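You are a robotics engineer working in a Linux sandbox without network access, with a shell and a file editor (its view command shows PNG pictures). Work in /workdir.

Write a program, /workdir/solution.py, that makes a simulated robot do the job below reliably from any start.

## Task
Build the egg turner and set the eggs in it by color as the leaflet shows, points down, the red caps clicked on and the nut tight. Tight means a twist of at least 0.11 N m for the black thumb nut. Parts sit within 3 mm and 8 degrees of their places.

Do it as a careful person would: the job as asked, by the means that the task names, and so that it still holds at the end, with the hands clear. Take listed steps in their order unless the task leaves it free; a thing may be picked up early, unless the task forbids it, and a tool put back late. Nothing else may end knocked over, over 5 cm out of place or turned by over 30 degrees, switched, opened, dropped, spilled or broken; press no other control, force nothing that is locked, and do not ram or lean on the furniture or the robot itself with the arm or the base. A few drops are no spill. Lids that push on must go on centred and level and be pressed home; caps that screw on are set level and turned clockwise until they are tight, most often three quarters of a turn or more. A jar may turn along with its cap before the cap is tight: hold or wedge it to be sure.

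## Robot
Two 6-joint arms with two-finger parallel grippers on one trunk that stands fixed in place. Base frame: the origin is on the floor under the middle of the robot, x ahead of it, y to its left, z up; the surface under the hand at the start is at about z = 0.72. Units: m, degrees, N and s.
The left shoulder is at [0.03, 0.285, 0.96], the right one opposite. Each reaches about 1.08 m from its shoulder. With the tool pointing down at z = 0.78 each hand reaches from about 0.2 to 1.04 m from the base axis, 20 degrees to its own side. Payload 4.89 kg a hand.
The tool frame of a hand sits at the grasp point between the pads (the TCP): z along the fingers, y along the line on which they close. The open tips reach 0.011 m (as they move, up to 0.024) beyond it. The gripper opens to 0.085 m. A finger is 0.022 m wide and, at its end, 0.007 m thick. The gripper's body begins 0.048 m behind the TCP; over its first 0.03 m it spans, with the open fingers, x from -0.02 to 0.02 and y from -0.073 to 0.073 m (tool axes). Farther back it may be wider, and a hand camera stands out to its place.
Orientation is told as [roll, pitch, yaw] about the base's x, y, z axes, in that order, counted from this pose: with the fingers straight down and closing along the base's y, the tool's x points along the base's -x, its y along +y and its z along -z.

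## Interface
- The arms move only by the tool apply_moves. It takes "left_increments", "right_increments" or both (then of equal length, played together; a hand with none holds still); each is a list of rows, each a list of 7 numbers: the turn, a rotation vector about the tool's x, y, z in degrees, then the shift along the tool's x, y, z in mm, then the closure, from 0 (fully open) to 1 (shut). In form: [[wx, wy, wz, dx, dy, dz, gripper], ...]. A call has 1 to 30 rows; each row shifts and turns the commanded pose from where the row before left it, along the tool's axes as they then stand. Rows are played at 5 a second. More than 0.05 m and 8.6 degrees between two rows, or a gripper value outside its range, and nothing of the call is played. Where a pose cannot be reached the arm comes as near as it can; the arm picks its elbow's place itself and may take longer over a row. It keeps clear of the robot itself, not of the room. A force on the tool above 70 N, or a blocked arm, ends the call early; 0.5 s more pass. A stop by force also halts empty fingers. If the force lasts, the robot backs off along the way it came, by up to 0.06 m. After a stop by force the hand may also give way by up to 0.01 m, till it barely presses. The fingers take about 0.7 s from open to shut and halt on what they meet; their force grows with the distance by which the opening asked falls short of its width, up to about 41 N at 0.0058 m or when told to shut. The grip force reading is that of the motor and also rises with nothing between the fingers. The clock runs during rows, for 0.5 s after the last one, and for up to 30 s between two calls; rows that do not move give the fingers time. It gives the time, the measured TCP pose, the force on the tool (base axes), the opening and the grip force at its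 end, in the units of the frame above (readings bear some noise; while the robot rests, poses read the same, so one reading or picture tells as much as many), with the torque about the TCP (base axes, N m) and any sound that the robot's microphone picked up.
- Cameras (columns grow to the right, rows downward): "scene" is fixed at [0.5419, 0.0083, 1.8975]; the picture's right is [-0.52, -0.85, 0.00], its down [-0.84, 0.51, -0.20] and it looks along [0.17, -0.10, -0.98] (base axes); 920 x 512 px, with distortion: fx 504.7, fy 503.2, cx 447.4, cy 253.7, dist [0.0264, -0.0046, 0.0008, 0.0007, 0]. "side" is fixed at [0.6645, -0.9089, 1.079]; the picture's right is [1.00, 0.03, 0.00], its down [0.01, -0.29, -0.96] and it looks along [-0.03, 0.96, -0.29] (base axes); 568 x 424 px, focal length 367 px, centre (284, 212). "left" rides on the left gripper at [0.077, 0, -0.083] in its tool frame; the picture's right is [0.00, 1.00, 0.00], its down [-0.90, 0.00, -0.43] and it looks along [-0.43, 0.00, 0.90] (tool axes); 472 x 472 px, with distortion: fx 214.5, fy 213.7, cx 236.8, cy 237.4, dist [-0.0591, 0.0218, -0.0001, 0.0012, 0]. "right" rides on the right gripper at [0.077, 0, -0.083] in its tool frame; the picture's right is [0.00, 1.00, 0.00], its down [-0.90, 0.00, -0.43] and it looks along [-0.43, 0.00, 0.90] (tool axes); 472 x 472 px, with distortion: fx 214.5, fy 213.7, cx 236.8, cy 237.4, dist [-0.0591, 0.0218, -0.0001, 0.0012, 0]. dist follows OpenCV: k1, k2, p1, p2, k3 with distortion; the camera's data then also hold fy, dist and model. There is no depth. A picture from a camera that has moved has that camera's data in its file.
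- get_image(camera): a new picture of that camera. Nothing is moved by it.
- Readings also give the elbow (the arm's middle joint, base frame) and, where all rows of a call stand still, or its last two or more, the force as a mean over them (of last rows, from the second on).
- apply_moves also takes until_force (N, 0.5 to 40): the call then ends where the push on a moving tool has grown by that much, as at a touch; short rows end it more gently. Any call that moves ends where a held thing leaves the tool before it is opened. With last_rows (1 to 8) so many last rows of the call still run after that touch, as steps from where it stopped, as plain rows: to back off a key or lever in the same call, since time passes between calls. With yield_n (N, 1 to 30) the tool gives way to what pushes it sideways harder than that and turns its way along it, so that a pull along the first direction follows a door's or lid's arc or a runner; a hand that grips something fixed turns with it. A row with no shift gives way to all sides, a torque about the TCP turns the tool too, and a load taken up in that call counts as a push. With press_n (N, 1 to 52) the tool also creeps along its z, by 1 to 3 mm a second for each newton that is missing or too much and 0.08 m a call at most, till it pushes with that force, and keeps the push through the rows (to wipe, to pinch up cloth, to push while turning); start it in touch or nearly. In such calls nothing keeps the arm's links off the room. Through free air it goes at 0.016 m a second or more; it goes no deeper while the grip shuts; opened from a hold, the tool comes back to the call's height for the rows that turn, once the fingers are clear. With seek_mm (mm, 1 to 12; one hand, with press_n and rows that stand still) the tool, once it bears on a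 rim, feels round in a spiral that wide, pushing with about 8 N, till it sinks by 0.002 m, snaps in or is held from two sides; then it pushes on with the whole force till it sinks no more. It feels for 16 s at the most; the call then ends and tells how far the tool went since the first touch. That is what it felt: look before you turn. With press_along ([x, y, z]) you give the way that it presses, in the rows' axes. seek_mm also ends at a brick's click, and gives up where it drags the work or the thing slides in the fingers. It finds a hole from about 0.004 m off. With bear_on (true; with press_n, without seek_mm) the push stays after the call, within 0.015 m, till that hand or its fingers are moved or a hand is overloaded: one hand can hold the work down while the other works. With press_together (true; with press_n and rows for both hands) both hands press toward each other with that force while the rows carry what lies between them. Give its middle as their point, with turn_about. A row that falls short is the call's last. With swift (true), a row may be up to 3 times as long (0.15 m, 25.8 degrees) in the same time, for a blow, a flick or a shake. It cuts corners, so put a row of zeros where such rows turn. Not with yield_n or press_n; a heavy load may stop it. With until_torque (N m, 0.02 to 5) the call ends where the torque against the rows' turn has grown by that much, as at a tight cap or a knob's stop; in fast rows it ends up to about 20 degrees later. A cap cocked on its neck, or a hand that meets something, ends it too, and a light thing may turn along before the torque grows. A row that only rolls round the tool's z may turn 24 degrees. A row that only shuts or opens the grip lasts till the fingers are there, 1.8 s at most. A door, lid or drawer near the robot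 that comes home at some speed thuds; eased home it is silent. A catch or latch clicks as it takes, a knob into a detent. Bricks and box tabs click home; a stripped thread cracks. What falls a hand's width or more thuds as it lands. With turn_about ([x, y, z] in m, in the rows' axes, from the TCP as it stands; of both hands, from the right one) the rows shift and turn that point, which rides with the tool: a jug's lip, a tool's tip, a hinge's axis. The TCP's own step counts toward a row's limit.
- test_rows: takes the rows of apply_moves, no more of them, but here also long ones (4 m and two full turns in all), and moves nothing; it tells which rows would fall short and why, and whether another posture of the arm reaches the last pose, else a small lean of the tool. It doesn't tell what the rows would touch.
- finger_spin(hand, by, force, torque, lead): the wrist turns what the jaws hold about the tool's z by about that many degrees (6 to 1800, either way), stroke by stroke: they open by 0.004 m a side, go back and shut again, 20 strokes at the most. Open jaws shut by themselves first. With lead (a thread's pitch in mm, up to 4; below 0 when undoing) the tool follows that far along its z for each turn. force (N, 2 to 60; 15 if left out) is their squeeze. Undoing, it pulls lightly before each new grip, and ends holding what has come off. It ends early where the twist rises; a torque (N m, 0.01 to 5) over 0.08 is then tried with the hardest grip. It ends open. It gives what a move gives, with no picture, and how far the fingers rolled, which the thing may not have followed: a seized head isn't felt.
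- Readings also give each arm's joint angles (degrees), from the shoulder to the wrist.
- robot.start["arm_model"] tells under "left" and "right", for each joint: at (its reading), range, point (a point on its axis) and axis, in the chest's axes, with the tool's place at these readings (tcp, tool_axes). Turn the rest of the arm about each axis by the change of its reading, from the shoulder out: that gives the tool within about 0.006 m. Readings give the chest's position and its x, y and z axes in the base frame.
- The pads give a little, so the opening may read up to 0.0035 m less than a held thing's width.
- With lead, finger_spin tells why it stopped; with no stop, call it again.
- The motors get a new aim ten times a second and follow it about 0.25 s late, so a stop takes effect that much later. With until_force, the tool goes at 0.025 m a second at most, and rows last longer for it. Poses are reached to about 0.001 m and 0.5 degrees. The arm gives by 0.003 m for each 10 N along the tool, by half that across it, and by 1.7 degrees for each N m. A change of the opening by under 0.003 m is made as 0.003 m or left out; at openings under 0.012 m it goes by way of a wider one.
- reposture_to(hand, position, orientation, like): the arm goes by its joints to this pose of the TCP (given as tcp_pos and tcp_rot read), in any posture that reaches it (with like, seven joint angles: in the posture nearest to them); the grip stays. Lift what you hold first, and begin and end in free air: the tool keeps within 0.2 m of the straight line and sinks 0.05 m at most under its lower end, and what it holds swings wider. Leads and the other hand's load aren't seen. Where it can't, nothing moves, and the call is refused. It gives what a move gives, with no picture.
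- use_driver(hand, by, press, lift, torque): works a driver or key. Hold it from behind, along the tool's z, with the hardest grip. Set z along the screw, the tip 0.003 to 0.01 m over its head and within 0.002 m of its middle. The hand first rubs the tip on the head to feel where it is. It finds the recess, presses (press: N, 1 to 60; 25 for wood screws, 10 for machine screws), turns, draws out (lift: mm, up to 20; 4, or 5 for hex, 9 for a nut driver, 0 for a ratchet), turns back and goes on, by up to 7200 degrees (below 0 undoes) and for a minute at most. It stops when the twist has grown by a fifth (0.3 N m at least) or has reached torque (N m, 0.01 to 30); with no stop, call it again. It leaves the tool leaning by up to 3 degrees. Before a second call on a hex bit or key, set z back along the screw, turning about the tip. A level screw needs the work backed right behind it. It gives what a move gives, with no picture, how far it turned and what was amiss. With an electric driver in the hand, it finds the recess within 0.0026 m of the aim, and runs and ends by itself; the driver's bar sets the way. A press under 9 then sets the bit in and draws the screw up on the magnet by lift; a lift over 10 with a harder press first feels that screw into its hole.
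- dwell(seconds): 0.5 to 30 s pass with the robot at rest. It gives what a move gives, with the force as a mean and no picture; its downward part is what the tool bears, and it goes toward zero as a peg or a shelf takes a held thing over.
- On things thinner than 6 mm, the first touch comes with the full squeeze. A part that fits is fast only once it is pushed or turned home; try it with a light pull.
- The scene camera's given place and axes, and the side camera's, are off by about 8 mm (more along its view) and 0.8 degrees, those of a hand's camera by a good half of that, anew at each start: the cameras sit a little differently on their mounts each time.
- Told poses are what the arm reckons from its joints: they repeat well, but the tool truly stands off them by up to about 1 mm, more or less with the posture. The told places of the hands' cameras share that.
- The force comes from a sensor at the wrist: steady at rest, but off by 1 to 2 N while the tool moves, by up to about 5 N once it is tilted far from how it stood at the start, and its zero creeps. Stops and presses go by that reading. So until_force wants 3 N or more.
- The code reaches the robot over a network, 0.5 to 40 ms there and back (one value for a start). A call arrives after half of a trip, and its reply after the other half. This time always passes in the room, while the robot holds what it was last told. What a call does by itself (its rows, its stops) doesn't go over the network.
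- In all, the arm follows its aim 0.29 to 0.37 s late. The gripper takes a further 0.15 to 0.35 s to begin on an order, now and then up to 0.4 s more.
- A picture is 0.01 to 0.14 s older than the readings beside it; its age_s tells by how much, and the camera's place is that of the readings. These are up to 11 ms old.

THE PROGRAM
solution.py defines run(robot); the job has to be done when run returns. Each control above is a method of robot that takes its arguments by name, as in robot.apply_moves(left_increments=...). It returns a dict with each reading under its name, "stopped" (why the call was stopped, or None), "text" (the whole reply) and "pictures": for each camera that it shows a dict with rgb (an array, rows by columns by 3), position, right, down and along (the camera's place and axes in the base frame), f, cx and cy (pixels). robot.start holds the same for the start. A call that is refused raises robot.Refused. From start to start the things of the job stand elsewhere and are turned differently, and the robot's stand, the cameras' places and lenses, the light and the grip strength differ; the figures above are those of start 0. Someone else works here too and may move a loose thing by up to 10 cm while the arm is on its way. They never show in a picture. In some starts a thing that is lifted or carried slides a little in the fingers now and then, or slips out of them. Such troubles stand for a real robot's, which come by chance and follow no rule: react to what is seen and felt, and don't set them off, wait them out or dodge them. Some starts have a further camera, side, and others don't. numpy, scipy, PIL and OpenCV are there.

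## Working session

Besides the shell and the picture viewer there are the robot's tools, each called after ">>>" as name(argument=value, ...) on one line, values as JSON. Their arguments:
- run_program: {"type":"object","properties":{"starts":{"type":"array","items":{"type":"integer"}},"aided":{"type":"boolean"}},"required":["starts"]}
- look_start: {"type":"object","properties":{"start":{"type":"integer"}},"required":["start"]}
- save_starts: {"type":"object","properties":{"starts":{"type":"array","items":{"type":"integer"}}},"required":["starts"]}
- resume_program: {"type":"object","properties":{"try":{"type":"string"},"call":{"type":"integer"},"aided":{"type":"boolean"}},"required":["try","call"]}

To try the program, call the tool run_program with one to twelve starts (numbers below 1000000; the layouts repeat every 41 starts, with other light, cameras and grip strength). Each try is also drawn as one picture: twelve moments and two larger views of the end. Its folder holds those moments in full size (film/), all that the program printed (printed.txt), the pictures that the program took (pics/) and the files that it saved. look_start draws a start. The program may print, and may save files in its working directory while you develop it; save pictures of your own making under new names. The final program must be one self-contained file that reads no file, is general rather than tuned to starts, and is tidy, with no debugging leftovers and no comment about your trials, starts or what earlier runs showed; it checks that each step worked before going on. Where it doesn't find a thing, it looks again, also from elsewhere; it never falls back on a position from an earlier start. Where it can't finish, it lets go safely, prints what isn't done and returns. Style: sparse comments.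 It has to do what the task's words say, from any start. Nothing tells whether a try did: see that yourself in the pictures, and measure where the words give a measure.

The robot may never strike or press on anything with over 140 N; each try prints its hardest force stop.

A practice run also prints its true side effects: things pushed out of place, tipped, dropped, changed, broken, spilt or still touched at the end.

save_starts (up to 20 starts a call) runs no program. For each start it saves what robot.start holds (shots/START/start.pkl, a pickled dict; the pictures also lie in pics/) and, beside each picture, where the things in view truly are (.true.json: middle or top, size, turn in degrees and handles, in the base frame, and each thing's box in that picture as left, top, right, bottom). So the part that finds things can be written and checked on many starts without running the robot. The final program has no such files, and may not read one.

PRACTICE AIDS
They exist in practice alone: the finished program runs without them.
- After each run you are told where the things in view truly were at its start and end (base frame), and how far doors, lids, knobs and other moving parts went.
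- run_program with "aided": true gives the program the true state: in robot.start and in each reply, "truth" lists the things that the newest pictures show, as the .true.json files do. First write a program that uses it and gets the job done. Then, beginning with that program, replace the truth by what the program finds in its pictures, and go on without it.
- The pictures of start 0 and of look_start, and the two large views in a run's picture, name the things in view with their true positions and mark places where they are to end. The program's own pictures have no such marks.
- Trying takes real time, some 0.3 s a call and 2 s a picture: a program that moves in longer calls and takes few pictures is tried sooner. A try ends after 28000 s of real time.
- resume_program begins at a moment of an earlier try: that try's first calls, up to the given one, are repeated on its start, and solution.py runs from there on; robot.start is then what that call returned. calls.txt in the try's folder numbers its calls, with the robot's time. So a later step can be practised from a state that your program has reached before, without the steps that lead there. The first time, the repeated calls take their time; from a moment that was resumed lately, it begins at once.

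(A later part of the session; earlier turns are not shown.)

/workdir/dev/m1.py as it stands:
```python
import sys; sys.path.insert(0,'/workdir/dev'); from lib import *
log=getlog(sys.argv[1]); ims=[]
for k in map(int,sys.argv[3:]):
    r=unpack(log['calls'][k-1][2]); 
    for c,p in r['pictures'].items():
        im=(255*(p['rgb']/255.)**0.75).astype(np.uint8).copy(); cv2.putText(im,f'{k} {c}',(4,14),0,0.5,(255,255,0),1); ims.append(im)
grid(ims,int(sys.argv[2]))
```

>>> run_program(starts=[17,19], aided=true)

```text
start 17: the program ran to its end; ended at 279 s after 124 calls; force stops 0; side effects: none; picture: runs/010_start17/film.png
truly, at the start (base frame, m): yellow egg cradle middle [0.661, 0.254, 0.752], turned 95.0 degrees; yellow egg cradle middle [0.918, 0.356, 0.752], turned -100.0 degrees; yellow egg cradle middle [0.844, 0.442, 0.752], turned 94.0 degrees; turner motor middle [0.867, -0.478, 0.758], turned 17.0 degrees; blue link bar middle [0.882, 0.555, 0.731], turned -159.0 degrees; brown setting egg middle [0.853, -0.245, 0.758], turned -90.0 degrees; brown setting egg middle [0.579, -0.266, 0.748], turned -54.0 degrees; blue setting egg middle [0.677, -0.08, 0.748], turned -139.0 degrees; blue setting egg middle [0.853, -0.32, 0.758], turned -90.0 degrees; white setting egg middle [0.853, -0.17, 0.758], turned -90.0 degrees; white setting egg middle [0.679, -0.186, 0.748], turned 162.0 degrees; red pin cap middle [0.994, -0.095, 0.728], turned 77.0 degrees; red pin cap middle [0.93, -0.153, 0.728], turned 2.0 degrees; red pin cap middle [0.939, -0.243, 0.728], turned 162.0 degrees; black thumb nut middle [0.871, -0.405, 0.727], turned 2.0 degrees; egg turner frame middle [0.84, 0.05, 0.751], turned -90.0 degrees
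truly, at the end (base frame, m): yellow egg cradle middle [0.626, 0.157, 0.733], turned -168.0 degrees; yellow egg cradle middle [0.841, 0.015, 0.772], turned -90.0 degrees; yellow egg cradle middle [0.839, 0.085, 0.772], turned -90.0 degrees; turner motor middle [0.867, -0.478, 0.758], turned 17.0 degrees; blue link bar middle [0.882, 0.555, 0.731], turned -159.0 degrees; brown setting egg middle [0.853, -0.245, 0.758], turned -90.0 degrees; brown setting egg middle [0.579, -0.266, 0.748], turned -54.0 degrees; blue setting egg middle [0.677, -0.08, 0.748], turned -139.0 degrees; blue setting egg middle [0.853, -0.32, 0.758], turned -90.0 degrees; white setting egg middle [0.853, -0.17, 0.758], turned -90.0 degrees; white setting egg middle [0.679, -0.186, 0.748], turned 162.0 degrees; red pin cap middle [0.994, -0.095, 0.728], turned 77.0 degrees; red pin cap middle [0.93, -0.153, 0.728], turned 2.0 degrees; red pin cap middle [0.939, -0.243, 0.728], turned 162.0 degrees; black thumb nut middle [0.871, -0.405, 0.727], turned 2.0 degrees
cradle 2: the cradle slipped out
cradle 3: no cradle can be reached
cradle 3: no cradle can be reached
cradle 3: no cradle can be reached
cradle 3: no cradle can be reached
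cradle 3: no cradle can be reached
cradle 3: no cradle can be reached
cradle 3: no cradle can be reached
cradle 3: no cradle can be reached
not done: cradle 3, motor, link bar, cap 1, cap 2, cap 3, thumb nut, back white egg, back blue egg, back brown egg, front white egg, front blue egg, front brown egg

start 19: the program ran to its end; ended at 931 s after 430 calls; force stops 0; side effects: none; picture: runs/010_start19/film.png
truly, at the start (base frame, m): yellow egg cradle middle [0.763, 0.318, 0.752], turned 92.0 degrees; yellow egg cradle middle [0.823, 0.387, 0.752], turned -90.0 degrees; yellow egg cradle middle [0.806, 0.466, 0.752], turned -90.0 degrees; turner motor middle [0.695, -0.394, 0.758], turned 144.0 degrees; blue link bar middle [0.787, 0.572, 0.731], turned -174.0 degrees; brown setting egg middle [0.804, -0.211, 0.758], turned -88.0 degrees; brown setting egg middle [0.625, -0.265, 0.748], turned 24.0 degrees; blue setting egg middle [0.726, -0.138, 0.758], turned -88.0 degrees; blue setting egg middle [0.806, -0.286, 0.758], turned -88.0 degrees; white setting egg middle [0.917, -0.05, 0.741], turned 49.0 degrees; white setting egg middle [0.563, -0.057, 0.748], turned -150.0 degrees; red pin cap middle [0.914, 0.068, 0.728], turned -71.0 degrees; red pin cap middle [0.917, 0.032, 0.728], turned 9.0 degrees; red pin cap middle [0.902, -0.146, 0.728], turned 161.0 degrees; black thumb nut middle [0.994, -0.318, 0.727], turned 80.0 degrees; six-cup egg board middle [0.766, -0.212, 0.732], turned -88.0 degrees
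truly, at the end (base frame, m): yellow egg cradle middle [0.79, 0.205, 0.772], turned -90.0 degrees; yellow egg cradle middle [0.79, 0.135, 0.772], turned -90.0 degrees; yellow egg cradle middle [0.791, 0.065, 0.772], turned -90.0 degrees; turner motor middle [0.865, -0.005, 0.766], turned 89.0 degrees; blue link bar middle [0.865, 0.099, 0.797], turned 90.0 degrees; brown setting egg middle [0.753, 0.205, 0.763], turned -73.0 degrees; brown setting egg middle [0.827, 0.205, 0.763], turned 54.0 degrees; blue setting egg middle [0.827, 0.135, 0.763], turned -73.0 degrees; blue setting egg middle [0.753, 0.135, 0.763], turned -58.0 degrees; white setting egg middle [0.754, 0.065, 0.763], turned 76.0 degrees; white setting egg middle [0.828, 0.065, 0.763], turned -151.0 degrees; red pin cap middle [0.866, 0.065, 0.802], turned -143.0 degrees; red pin cap middle [0.865, 0.135, 0.802], turned 86.0 degrees; red pin cap middle [0.865, 0.205, 0.802], turned 177.0 degrees; black thumb nut middle [0.865, -0.005, 0.801], turned 79.0 degrees
front white egg: the fingers met something over the white egg
front white egg: the fingers met something over the white egg
front white egg: the fingers met something over the white egg
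back white egg: the fingers met something over the white egg
back white egg: the fingers met something over the white egg
back white egg: the fingers met something over the white egg
cradle 3: the cradle wasn't where it had been
the egg turner is built and loaded
```

```bash
cd /workdir; grep -v "fit frame" runs/010_start17/trace.txt | sed -n 14,60p | cut -c1-250; echo; grep -v "fit frame" runs/010_start19/trace.txt | sed -n 15,42p | cut -c1-250
```

```text
[20 38.6]   add brown egg [ 578.34 -265.36  749.65] lean 7 yaw -0
[20 38.6]   add brown egg [ 852.65 -244.11  757.8 ] lean 2 yaw 0
[20 38.6]   add thumb nut [ 869.9  -403.85  726.76] lean 0 yaw 0
[20 38.6] === ATTEMPT cradle 1
[22 54.7]    fit cradle score 0.46 sharp 0.79 seen 0.95 moved [-0.03 -0.42  0.31] [ 0.   -0.   -0.12]
[22 54.7]  pick left cost 0.7 at [917.91 356.13 745.96] lean 0 roll -15 thing lean 0
[23 54.7]    apply_moves {'until_force': 5} z 745.4 F [-0.1, 0.0, 0.2] open 0.0301 
[24 58.5]    fit cradle score 0.59 sharp 0.75 seen 0.76 moved [-0.24  0.17  0.01] [ 0.   -0.   -0.01]
[27 61.2]  gripped 14.0 force 31.8
[32 67.5]  lined up True cradle [ -0.15 -34.98  64.72] lean [ 0.29 -0.02] yaw -0.1
[33 67.5]    apply_moves {'until_force': 5} z 765.7 F [0.6, 0.1, 0.0] open 0.014 stopped in row 20 (left hand): the force on the tool changed by as muc
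[33 72.4]  lowered to 0.3 cradle [  0.52 -35.37  20.32] lean [ 0.29 -0.22] yaw -0.1
[34 72.4]  inserted True cradle [  0.92 -35.37  19.99] lean [ 0.27 -0.2 ] yaw -0.1
[37 75.1]    fit cradle score 0.83 sharp 0.84 seen 0.90 moved [ 0.7  -0.2   0.04] [-0.04  0.06 -0.  ]
[37 75.1]  put cradle [  0.67 -35.23  20.04] lean [-0.04  0.06] yaw -0.0
[37 75.1] === ATTEMPT cradle 2
[39 78.5]    fit cradle score 0.39 sharp 0.82 seen 0.95 moved [-0.15 -0.37  0.27] [ 0.   -0.    0.09]
[39 78.5]  pick left cost 4.0 at [660.94 253.84 745.72] lean 0 roll 8 thing lean 0
[40 78.5]    apply_moves {'until_force': 5} z 745.3 F [0.5, 0.1, 0.0] open 0.0301 
[41 82.4]    fit cradle score 0.49 sharp 0.79 seen 0.80 moved [0.16 0.16 0.24] [ 0.   -0.    0.05]
[44 85.2]  gripped 14.0 force 31.7
[45 85.2]    apply_moves {} z 846.9 F [0.2, -0.3, -0.2] open 0.0 stopped in row 14 (left hand): the held thing left the tool; the commanded pose is now the measured one
[46 90.0]  search [740.71 178.46 853.82] ['cradle']
[52 98.6]   add cradle [625.85 157.43 732.97] lean 111 yaw 101
[52 98.6] !!! MISHAP the cradle slipped out
[52 98.6] === ATTEMPT cradle 2
[54 110.6]    fit cradle score 0.47 sharp 0.79 seen 0.95 moved [-0.42 -0.58  0.34] [ 0.   -0.    0.06]
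[54 110.6]  pick left cost 3.8 at [843.88 442.16 746.09] lean 0 roll -7 thing lean 0
[55 110.6]    apply_moves {'until_force': 5} z 746.1 F [-0.2, 0.0, -0.4] open 0.0301 
[56 114.5]    fit cradle score 0.55 sharp 0.76 seen 0.80 moved [ 0.13 -0.   -0.01] [ 0.   -0.    0.01]
[59 117.3]  gripped 14.0 force 32.0
[64 127.1]  lined up True cradle [-0.6  35.68 65.02] lean [ 0.08 -0.11] yaw 0.2
[65 127.1]    apply_moves {'until_force': 5} z 766.3 F [0.3, 0.3, 0.5] open 0.014 stopped in row 20 (left hand): the force on the tool changed by as muc
[65 131.8]  lowered to 0.2 cradle [ 0.04 34.88 20.22] lean [ 0.08 -0.01] yaw 0.2
[66 131.8]  inserted True cradle [-0.12 34.63 20.33] lean [0.08 0.07] yaw 0.2
[69 134.5]    fit cradle score 0.82 sharp 0.85 seen 0.90 moved [-0.11 -0.14 -0.03] [0.1  0.06 0.22]
[69 134.5]  put cradle [-0.15 34.91 19.97] lean [0.1  0.06] yaw 0.2
[69 134.5] === ATTEMPT cradle 3
[69 134.5] == REARRANGE cradle [625.85 157.43 732.97] lean 111
[69 134.5]  search [625.85 157.43 732.97] ['cradle']
[75 145.5]   add cradle [625.41 157.56 733.34] lean 109 yaw 102
[75 145.5] !!! MISHAP no cradle can be reached
[75 145.5] === ATTEMPT cradle 3
[75 145.5] == REARRANGE cradle [625.41 157.56 733.34] lean 109
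[75 145.5]  search [625.41 157.56 733.34] ['cradle']
[81 161.3]   add cradle [625.33 157.46 733.69] lean 109 yaw 102
[81 161.3] !!! MISHAP no cradle can be reached

[20 36.2]   add brown egg [ 625.06 -266.39  747.8 ] lean 1 yaw 0
[20 36.2]   add thumb nut [ 992.67 -319.52  726.76] lean 0 yaw 0
[20 36.2] == REARRANGE white egg [916.93 -51.04 740.27] lean 76
[27 66.6]    fit white egg score 0.79 sharp 0.93 seen 1.00 moved [ 0.25 -0.97 -0.47] [-1.6   1.36 -0.84]
[27 66.6]  pick right cost 16.1 at [911.37 -57.32 751.06] lean 36 roll 33 thing lean 73
[28 66.6]    apply_moves {'until_force': 5} z 757.1 F [1.1, 0.7, 0.4] open 0.052 stopped in row 14 (right hand): the force on the tool changed by as mu
[29 72.8]  search [916.61 -51.54 740.32] ['white egg']
[35 83.5]   add white egg [917.17 -50.75 739.68] lean 74 yaw -135
[35 83.5] !!! MISHAP the fingers met something over the white egg
[35 83.5] == REARRANGE white egg [917.17 -50.75 739.68] lean 74
[41 94.5]    fit white egg score 0.78 sharp 0.94 seen 1.00 moved [0.16 0.29 0.08] [-0.84  0.74  0.28]
[41 94.5]  pick right cost 16.7 at [912.31 -56.35 750.05] lean 36 roll 33 thing lean 74
[42 94.5]    apply_moves {'until_force': 5} z 756.1 F [1.0, 0.8, 0.5] open 0.052 stopped in row 14 (right hand): the force on the tool changed by as mu
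[43 100.5]  search [917.5  -50.52 739.31] ['white egg']
[49 111.2]   add white egg [917.22 -50.8  739.76] lean 74 yaw -137
[49 111.2] !!! MISHAP the fingers met something over the white egg
[49 111.2] == REARRANGE white egg [917.22 -50.8  739.76] lean 74
[55 122.1]    fit white egg score 0.77 sharp 0.93 seen 1.00 moved [0.28 0.47 0.04] [-0.92  0.82 -0.01]
[55 122.1]  pick right cost 16.3 at [912.28 -56.11 750.24] lean 36 roll 33 thing lean 74
[56 122.1]    apply_moves {'until_force': 5} z 756.5 F [1.4, 0.5, 0.6] open 0.052 stopped in row 14 (right hand): the force on the tool changed by as mu
[57 128.2]  search [917.49 -50.3  739.5 ] ['white egg']
[63 138.9]   add white egg [917.19 -50.83 739.78] lean 74 yaw -146
[63 138.9] !!! MISHAP the fingers met something over the white egg
[63 138.9] == REARRANGE white egg [917.19 -50.83 739.78] lean 74
[69 150.3]    fit white egg score 0.78 sharp 0.95 seen 1.00 moved [ 0.33  0.53 -0.06] [-0.91  0.81 -0.18]
[69 150.3]  pick right cost 16.1 at [912.04 -56.4  750.65] lean 36 roll 33 thing lean 73
[70 150.3]    apply_moves {'until_force': 5} z 757.2 F [1.2, 0.5, 1.2] open 0.052 stopped in row 14 (right hand): the force on the tool changed by as mu
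[71 156.5]  search [917.26 -50.6  739.92] ['white egg']
```

View /workdir/runs/010_start17/film.png

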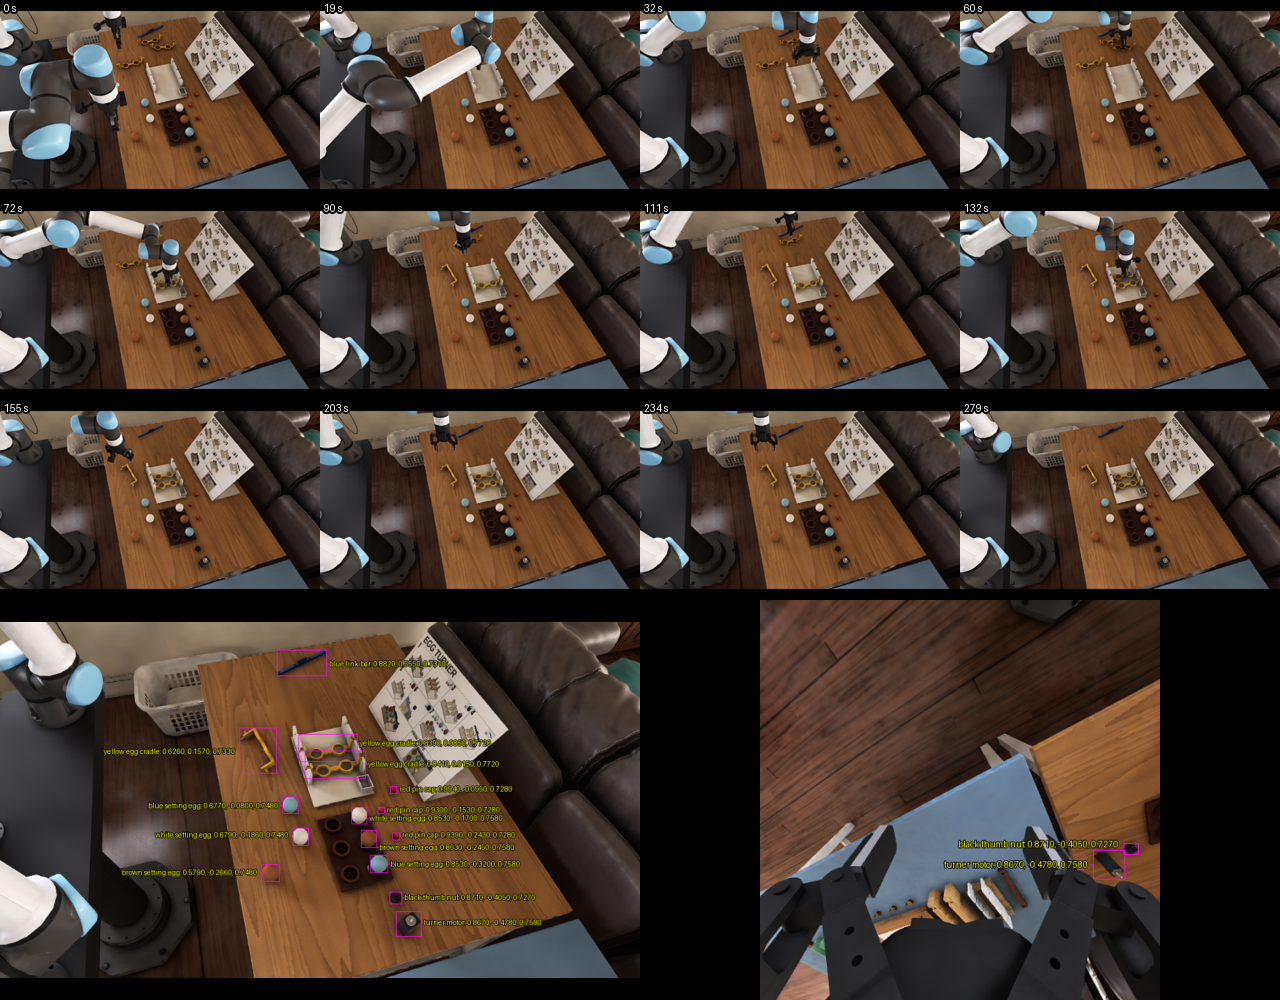

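```bash
cd /workdir; grep -v "fit frame" runs/010_start19/trace.txt | sed -n 43,400p | grep -E "ATTEMPT|MISHAP|REARR|pick|lowered|seek|snap|SLID|spin|put|search|REVIEW|True [a-z]" | grep -v -E "lined up True|inserted True" | cut -c1-190 | sed -n 8,200p; python3 dev/m1.py 010_start19 3 23 25 27
```

```text
[99 212.4]  search [917.83 -49.96 739.02] ['white egg']
[105 223.1] !!! MISHAP the fingers met something over the white egg
[105 223.1] === ATTEMPT cradle 1
[108 234.3]  pick left cost 0.6 at [805.75 465.12 745.88] lean 0 roll -14 thing lean 0
[119 252.4]  lowered to 0.3 cradle [ -0.54 -35.17  20.26] lean [0.09 0.11] yaw -0.2
[123 255.0]  put cradle [ -0.75 -35.34  20.15] lean [ 0.02 -0.3 ] yaw -0.3
[123 255.0] === ATTEMPT cradle 2
[125 257.8]  pick left cost 0.5 at [822.43 386.88 745.89] lean 0 roll -8 thing lean 0
[136 275.2]  lowered to 0.1 cradle [ 0.15 34.67 20.09] lean [0.15 0.09] yaw 0.1
[140 278.0]  put cradle [ 0.2  34.96 20.12] lean [-0.01  0.01] yaw 0.1
[140 278.0] === ATTEMPT cradle 3
[140 278.0] == REARRANGE cradle [762.27 317.37 751.99] lean 0
[142 280.4]  search [762.27 317.37 751.99] ['cradle']
[148 291.7] !!! MISHAP the cradle wasn't where it had been
[148 291.7] === ATTEMPT cradle 3
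[148 291.7] == REARRANGE cradle [706.76 315.9  752.49] lean 0
[150 297.5]  pick left cost 1.0 at [706.47 315.9  746.27] lean 0 roll -1 thing lean 0
[161 314.1]  lowered to 0.6 cradle [-283.94 -104.78    0.89] lean [0.01 0.19] yaw 90.1
[164 317.0]  put cradle [-283.92 -104.6     0.43] lean [-0.34  0.08] yaw 90.0
[164 317.0] === ATTEMPT cradle 3
[166 322.8]  pick left cost 2.3 at [505.9   -5.36 746.12] lean 0 roll 121 thing lean 0
[177 341.7]  lowered to 0.1 cradle [ -0.04 104.97  20.05] lean [0.08 0.37] yaw -0.1
[181 344.5]  put cradle [  0.54 104.99  20.09] lean [0.04 0.02] yaw -0.1
[181 344.5] === ATTEMPT motor
[184 353.6]  pick right cost 1.6 at [ 694.54 -394.08  769.68] lean 0 roll -26 thing lean 0
[195 371.7]  lowered to -0.2 motor [  75.62 -105.43    7.81] lean [-0.18 -0.24] yaw 90.0
[199 374.6]  put motor [  74.5  -105.05    8.04] lean [-0.72  0.25] yaw 89.8
[199 374.6] === ATTEMPT link bar
[202 384.6]  pick left cost 1.1 at [785.89 571.44 753.53] lean 0 roll -16 thing lean 0
[213 399.7]  lowered to 15.9 link bar [75.08 -0.27 81.92] lean [-0.51 -0.16] yaw -90.2
[214 399.7]    apply_moves {'press_n': 10, 'seek_mm': 3} z 818.2 F [2.7, 2.9, 9.1] open 0.006 the left tool went since the first touch: [0.0006, 0.001, 0.0]
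[218 421.2]  put link bar [75.85  0.47 65.98] lean [-0.57 -0.22] yaw -90.8
[218 421.2] === ATTEMPT cap 1
[220 427.7]  pick left cost 3.1 at [912.09  67.79 747.64] lean 4 roll 14 thing lean 0
[231 443.3]  lowered to 8.3 cap [ 74.74 -34.88  82.32] lean [-0.16 -0.02]
[232 443.3]    apply_moves {'press_n': 10, 'seek_mm': 3} z 822.2 F [-0.2, -0.1, 2.0] open 0.0156 the left tool went since the first touch: [0.0007, 0.0, -0.0076] | heard: snap | stopped in r
[236 452.0]  put cap [ 76.5  -34.94  74.07] lean [ 0.18 -0.04]
[236 452.0] === ATTEMPT cap 2
[238 456.9]  pick left cost 3.8 at [914.04  30.57 748.19] lean 8 roll 17 thing lean 0
[249 474.2]  lowered to 1.5 cap [75.35 34.98 75.47] lean [-0.01 -0.01]
[250 474.2]    apply_moves {'press_n': 50.0} z 818.2 F [-11.1, 4.3, 49.8] open 0.016 heard: snap
[253 480.2]  put cap [76.55 34.57 74.05] lean [0.09 0.12]
[253 480.2] === ATTEMPT cap 3
[255 486.3]  pick left cost 8.9 at [ 892.6  -141.49  749.22] lean 26 roll -4 thing lean 0
[266 503.1]  lowered to 1.2 cap [ 74.91 105.    75.19] lean [-0.08  0.03]
[267 503.1]    apply_moves {'press_n': 50.0} z 817.1 F [-7.9, 3.0, 49.4] open 0.0156 heard: snap
[270 509.2]  put cap [ 75.49 105.01  74.11] lean [0.   0.33]
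[270 509.2] === ATTEMPT thumb nut
[273 519.7]  pick right cost 4.8 at [ 991.75 -319.28  746.91] lean 4 roll 17 thing lean 0
[284 535.3]  lowered to 8.4 thumb nut [  75.19 -105.12   82.4 ] lean [-0.13 -0.  ]
[285 535.3]    apply_moves {'press_n': 10, 'seek_mm': 3} z 826.2 F [-3.2, 0.6, 7.5] open 0.0256 the right tool went since the first touch: [0.0009, -0.0001, -0.0038]
[286 552.6]    finger_spin {'hand': 'right', 'by': 360, 'force': 15, 'torque': 0.16, 'lead': 1.0} z 826.1 F [-0.2, 0.6, 0.0] open 0.0384 fingers rolled: 360.0 | strokes: 4
[289 585.1]  put thumb nut [  74.27 -105.95   78.94] lean [-0.01  0.1 ]
[289 585.1] === ATTEMPT thumb nut
[293 588.8]    finger_spin {'hand': 'right', 'by': 1020, 'force': 15, 'torque': 0.16, 'lead': 1.0} z 819.9 F [-0.1, 0.6, -0.4] open 0.0384 fingers rolled: 1020.0 | strokes: 7
[296 660.4]    finger_spin {'hand': 'right', 'by': 1020, 'force': 15, 'torque': 0.16, 'lead': 1.0} z 819.7 F [-0.8, 0.6, 0.1] open 0.0384 fingers rolled: 797.0 | strokes: 7 | stopped: the tw
[299 724.8] === ATTEMPT back white egg
[301 727.7]  pick right cost 0.6 at [563.35 -58.15 761.18] lean 1 roll -23 thing lean 2
[312 743.4]  lowered to -0.7 white egg [ 37.04 -34.77  41.86] lean [0.03 0.01]
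[316 746.1]  put white egg [ 36.9  -35.04  42.54] lean [-0.05 -0.3 ]
[316 746.1] === ATTEMPT back blue egg
[318 750.1]  pick right cost 4.4 at [ 723.34 -138.22  770.76] lean 13 roll -29 thing lean 1
[329 766.8]  lowered to -0.9 blue egg [36.94 35.05 41.69] lean [0.12 0.09]
[333 769.5]  put blue egg [36.67 35.11 42.54] lean [0.16 0.  ]
[333 769.5] === ATTEMPT back brown egg
[336 783.1]  pick left cost 0.4 at [ 624.75 -266.29  760.92] lean 0 roll -18 thing lean 1
[347 800.0]  lowered to -0.5 brown egg [ 37.23 105.18  42.08] lean [0.05 0.06]
[351 802.7]  put brown egg [ 37.3  105.32  42.55] lean [-0.11 -0.04]
[351 802.7] === ATTEMPT front white egg
[351 802.7] == REARRANGE white egg [917.27 -50.82 739.58] lean 75
[358 822.3]  pick right cost 16.6 at [911.18 -60.14 751.56] lean 44 roll 22 thing lean 73
[369 839.9]  lowered to 0.1 white egg [ -63.14 -239.37   37.24] lean [-0.18  0.14]
[372 842.5]  put white egg [ -62.77 -239.42   37.19] lean [-0.05  0.06]
[372 842.5] === ATTEMPT front white egg
[374 845.0]  pick right cost 0.3 at [ 727.05 -139.28  770.68] lean 1 roll 18 thing lean 1
[385 861.4]  lowered to -0.7 white egg [-36.63 -35.25  41.86] lean [-0.06  0.17]
[389 864.2]  put white egg [-36.67 -34.75  42.59] lean [ 0.02 -0.23]
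[389 864.2] === ATTEMPT front blue egg
[391 868.0]  pick right cost 0.7 at [ 807.19 -286.82  770.38] lean 1 roll 15 thing lean 2
[402 885.5]  lowered to -0.5 blue egg [-37.12  35.21  42.15] lean [-0.03 -0.18]
[406 888.3]  put blue egg [-37.18  35.09  42.59] lean [-0.05 -0.08]
[406 888.3] === ATTEMPT front brown egg
[408 891.5]  pick right cost 2.7 at [ 802.91 -212.72  770.81] lean 8 roll 25 thing lean 3
[419 908.8]  lowered to -0.6 brown egg [-36.71 105.17  42.03] lean [ 0.09 -0.17]
[423 911.5]  put brown egg [-36.88 105.47  42.58] lean [-0.07  0.02]
[423 911.5] === REVIEW
[429 923.1]    cradle 1 True cradle [  0.17 -34.84  19.39] lean [-0.32  0.07] yaw -0.0
[429 923.1]    cradle 2 True cradle [-0.45 34.94 19.44] lean [-0.58  0.12] yaw -0.1
[429 923.1]    cradle 3 True cradle [  0.06 104.7   19.2 ] lean [-0.27  0.07] yaw 0.1
[429 923.1]    motor True motor [  76.38 -105.64    8.  ] lean [-0.49 -1.54] yaw 89.0
[429 923.1]    link bar True link bar [74.26 -0.32 65.48] lean [0.02 1.5 ] yaw -89.6
[429 923.1]    cap 1 True cap [ 75.22 -34.69  73.22] lean [0.29 0.2 ]
[429 923.1]    cap 2 True cap [74.5  35.15 73.25] lean [0.69 0.64]
[429 923.1]    cap 3 True cap [ 74.57 105.39  73.38] lean [0.56 0.1 ]
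[429 923.1]    thumb nut True thumb nut [  74.76 -104.65   72.85] lean [-0.89  1.03]
[429 923.1]    back white egg True white egg [ 37.27 -34.71  42.75] lean [-1.55 -1.51]
[429 923.1]    back blue egg True blue egg [36.89 34.95 42.62] lean [-0.76  0.  ]
[429 923.1]    back brown egg True brown egg [ 36.96 104.96  42.67] lean [ 0.31 -1.75]
[429 923.1]    front white egg True white egg [-36.74 -34.87  43.06] lean [-1.67 -0.93]
[429 923.1]    front blue egg True blue egg [-37.07  35.32  42.91] lean [-2.21 -1.07]
[429 923.1]    front brown egg True brown egg [-36.54 104.73  42.5 ] lean [-2.71  0.42]
```

View /tmp/a.png

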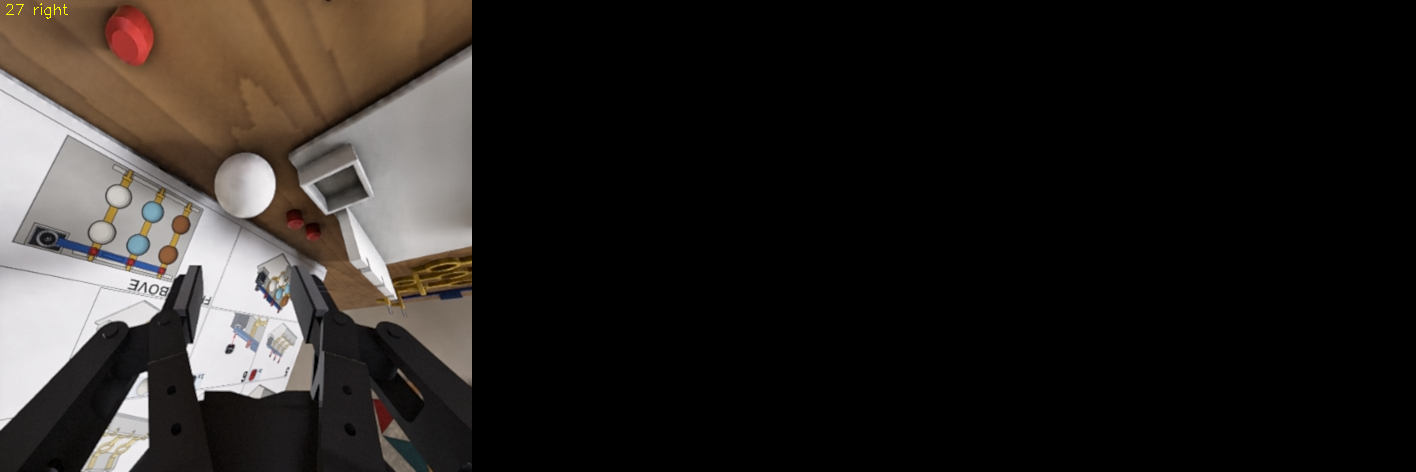

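```bash
cd /workdir && ls && wc -l src/*.py
```

```text
dev
pics
runs
shots
solution.py
src
start0
stats.py
stats2.py
  290 src/a_geometry.py
  108 src/b_models.py
  328 src/c_vision.py
  154 src/d_arm.py
  265 src/e_scene.py
  239 src/f_plan.py
  528 src/g_job.py
 1912 total
```

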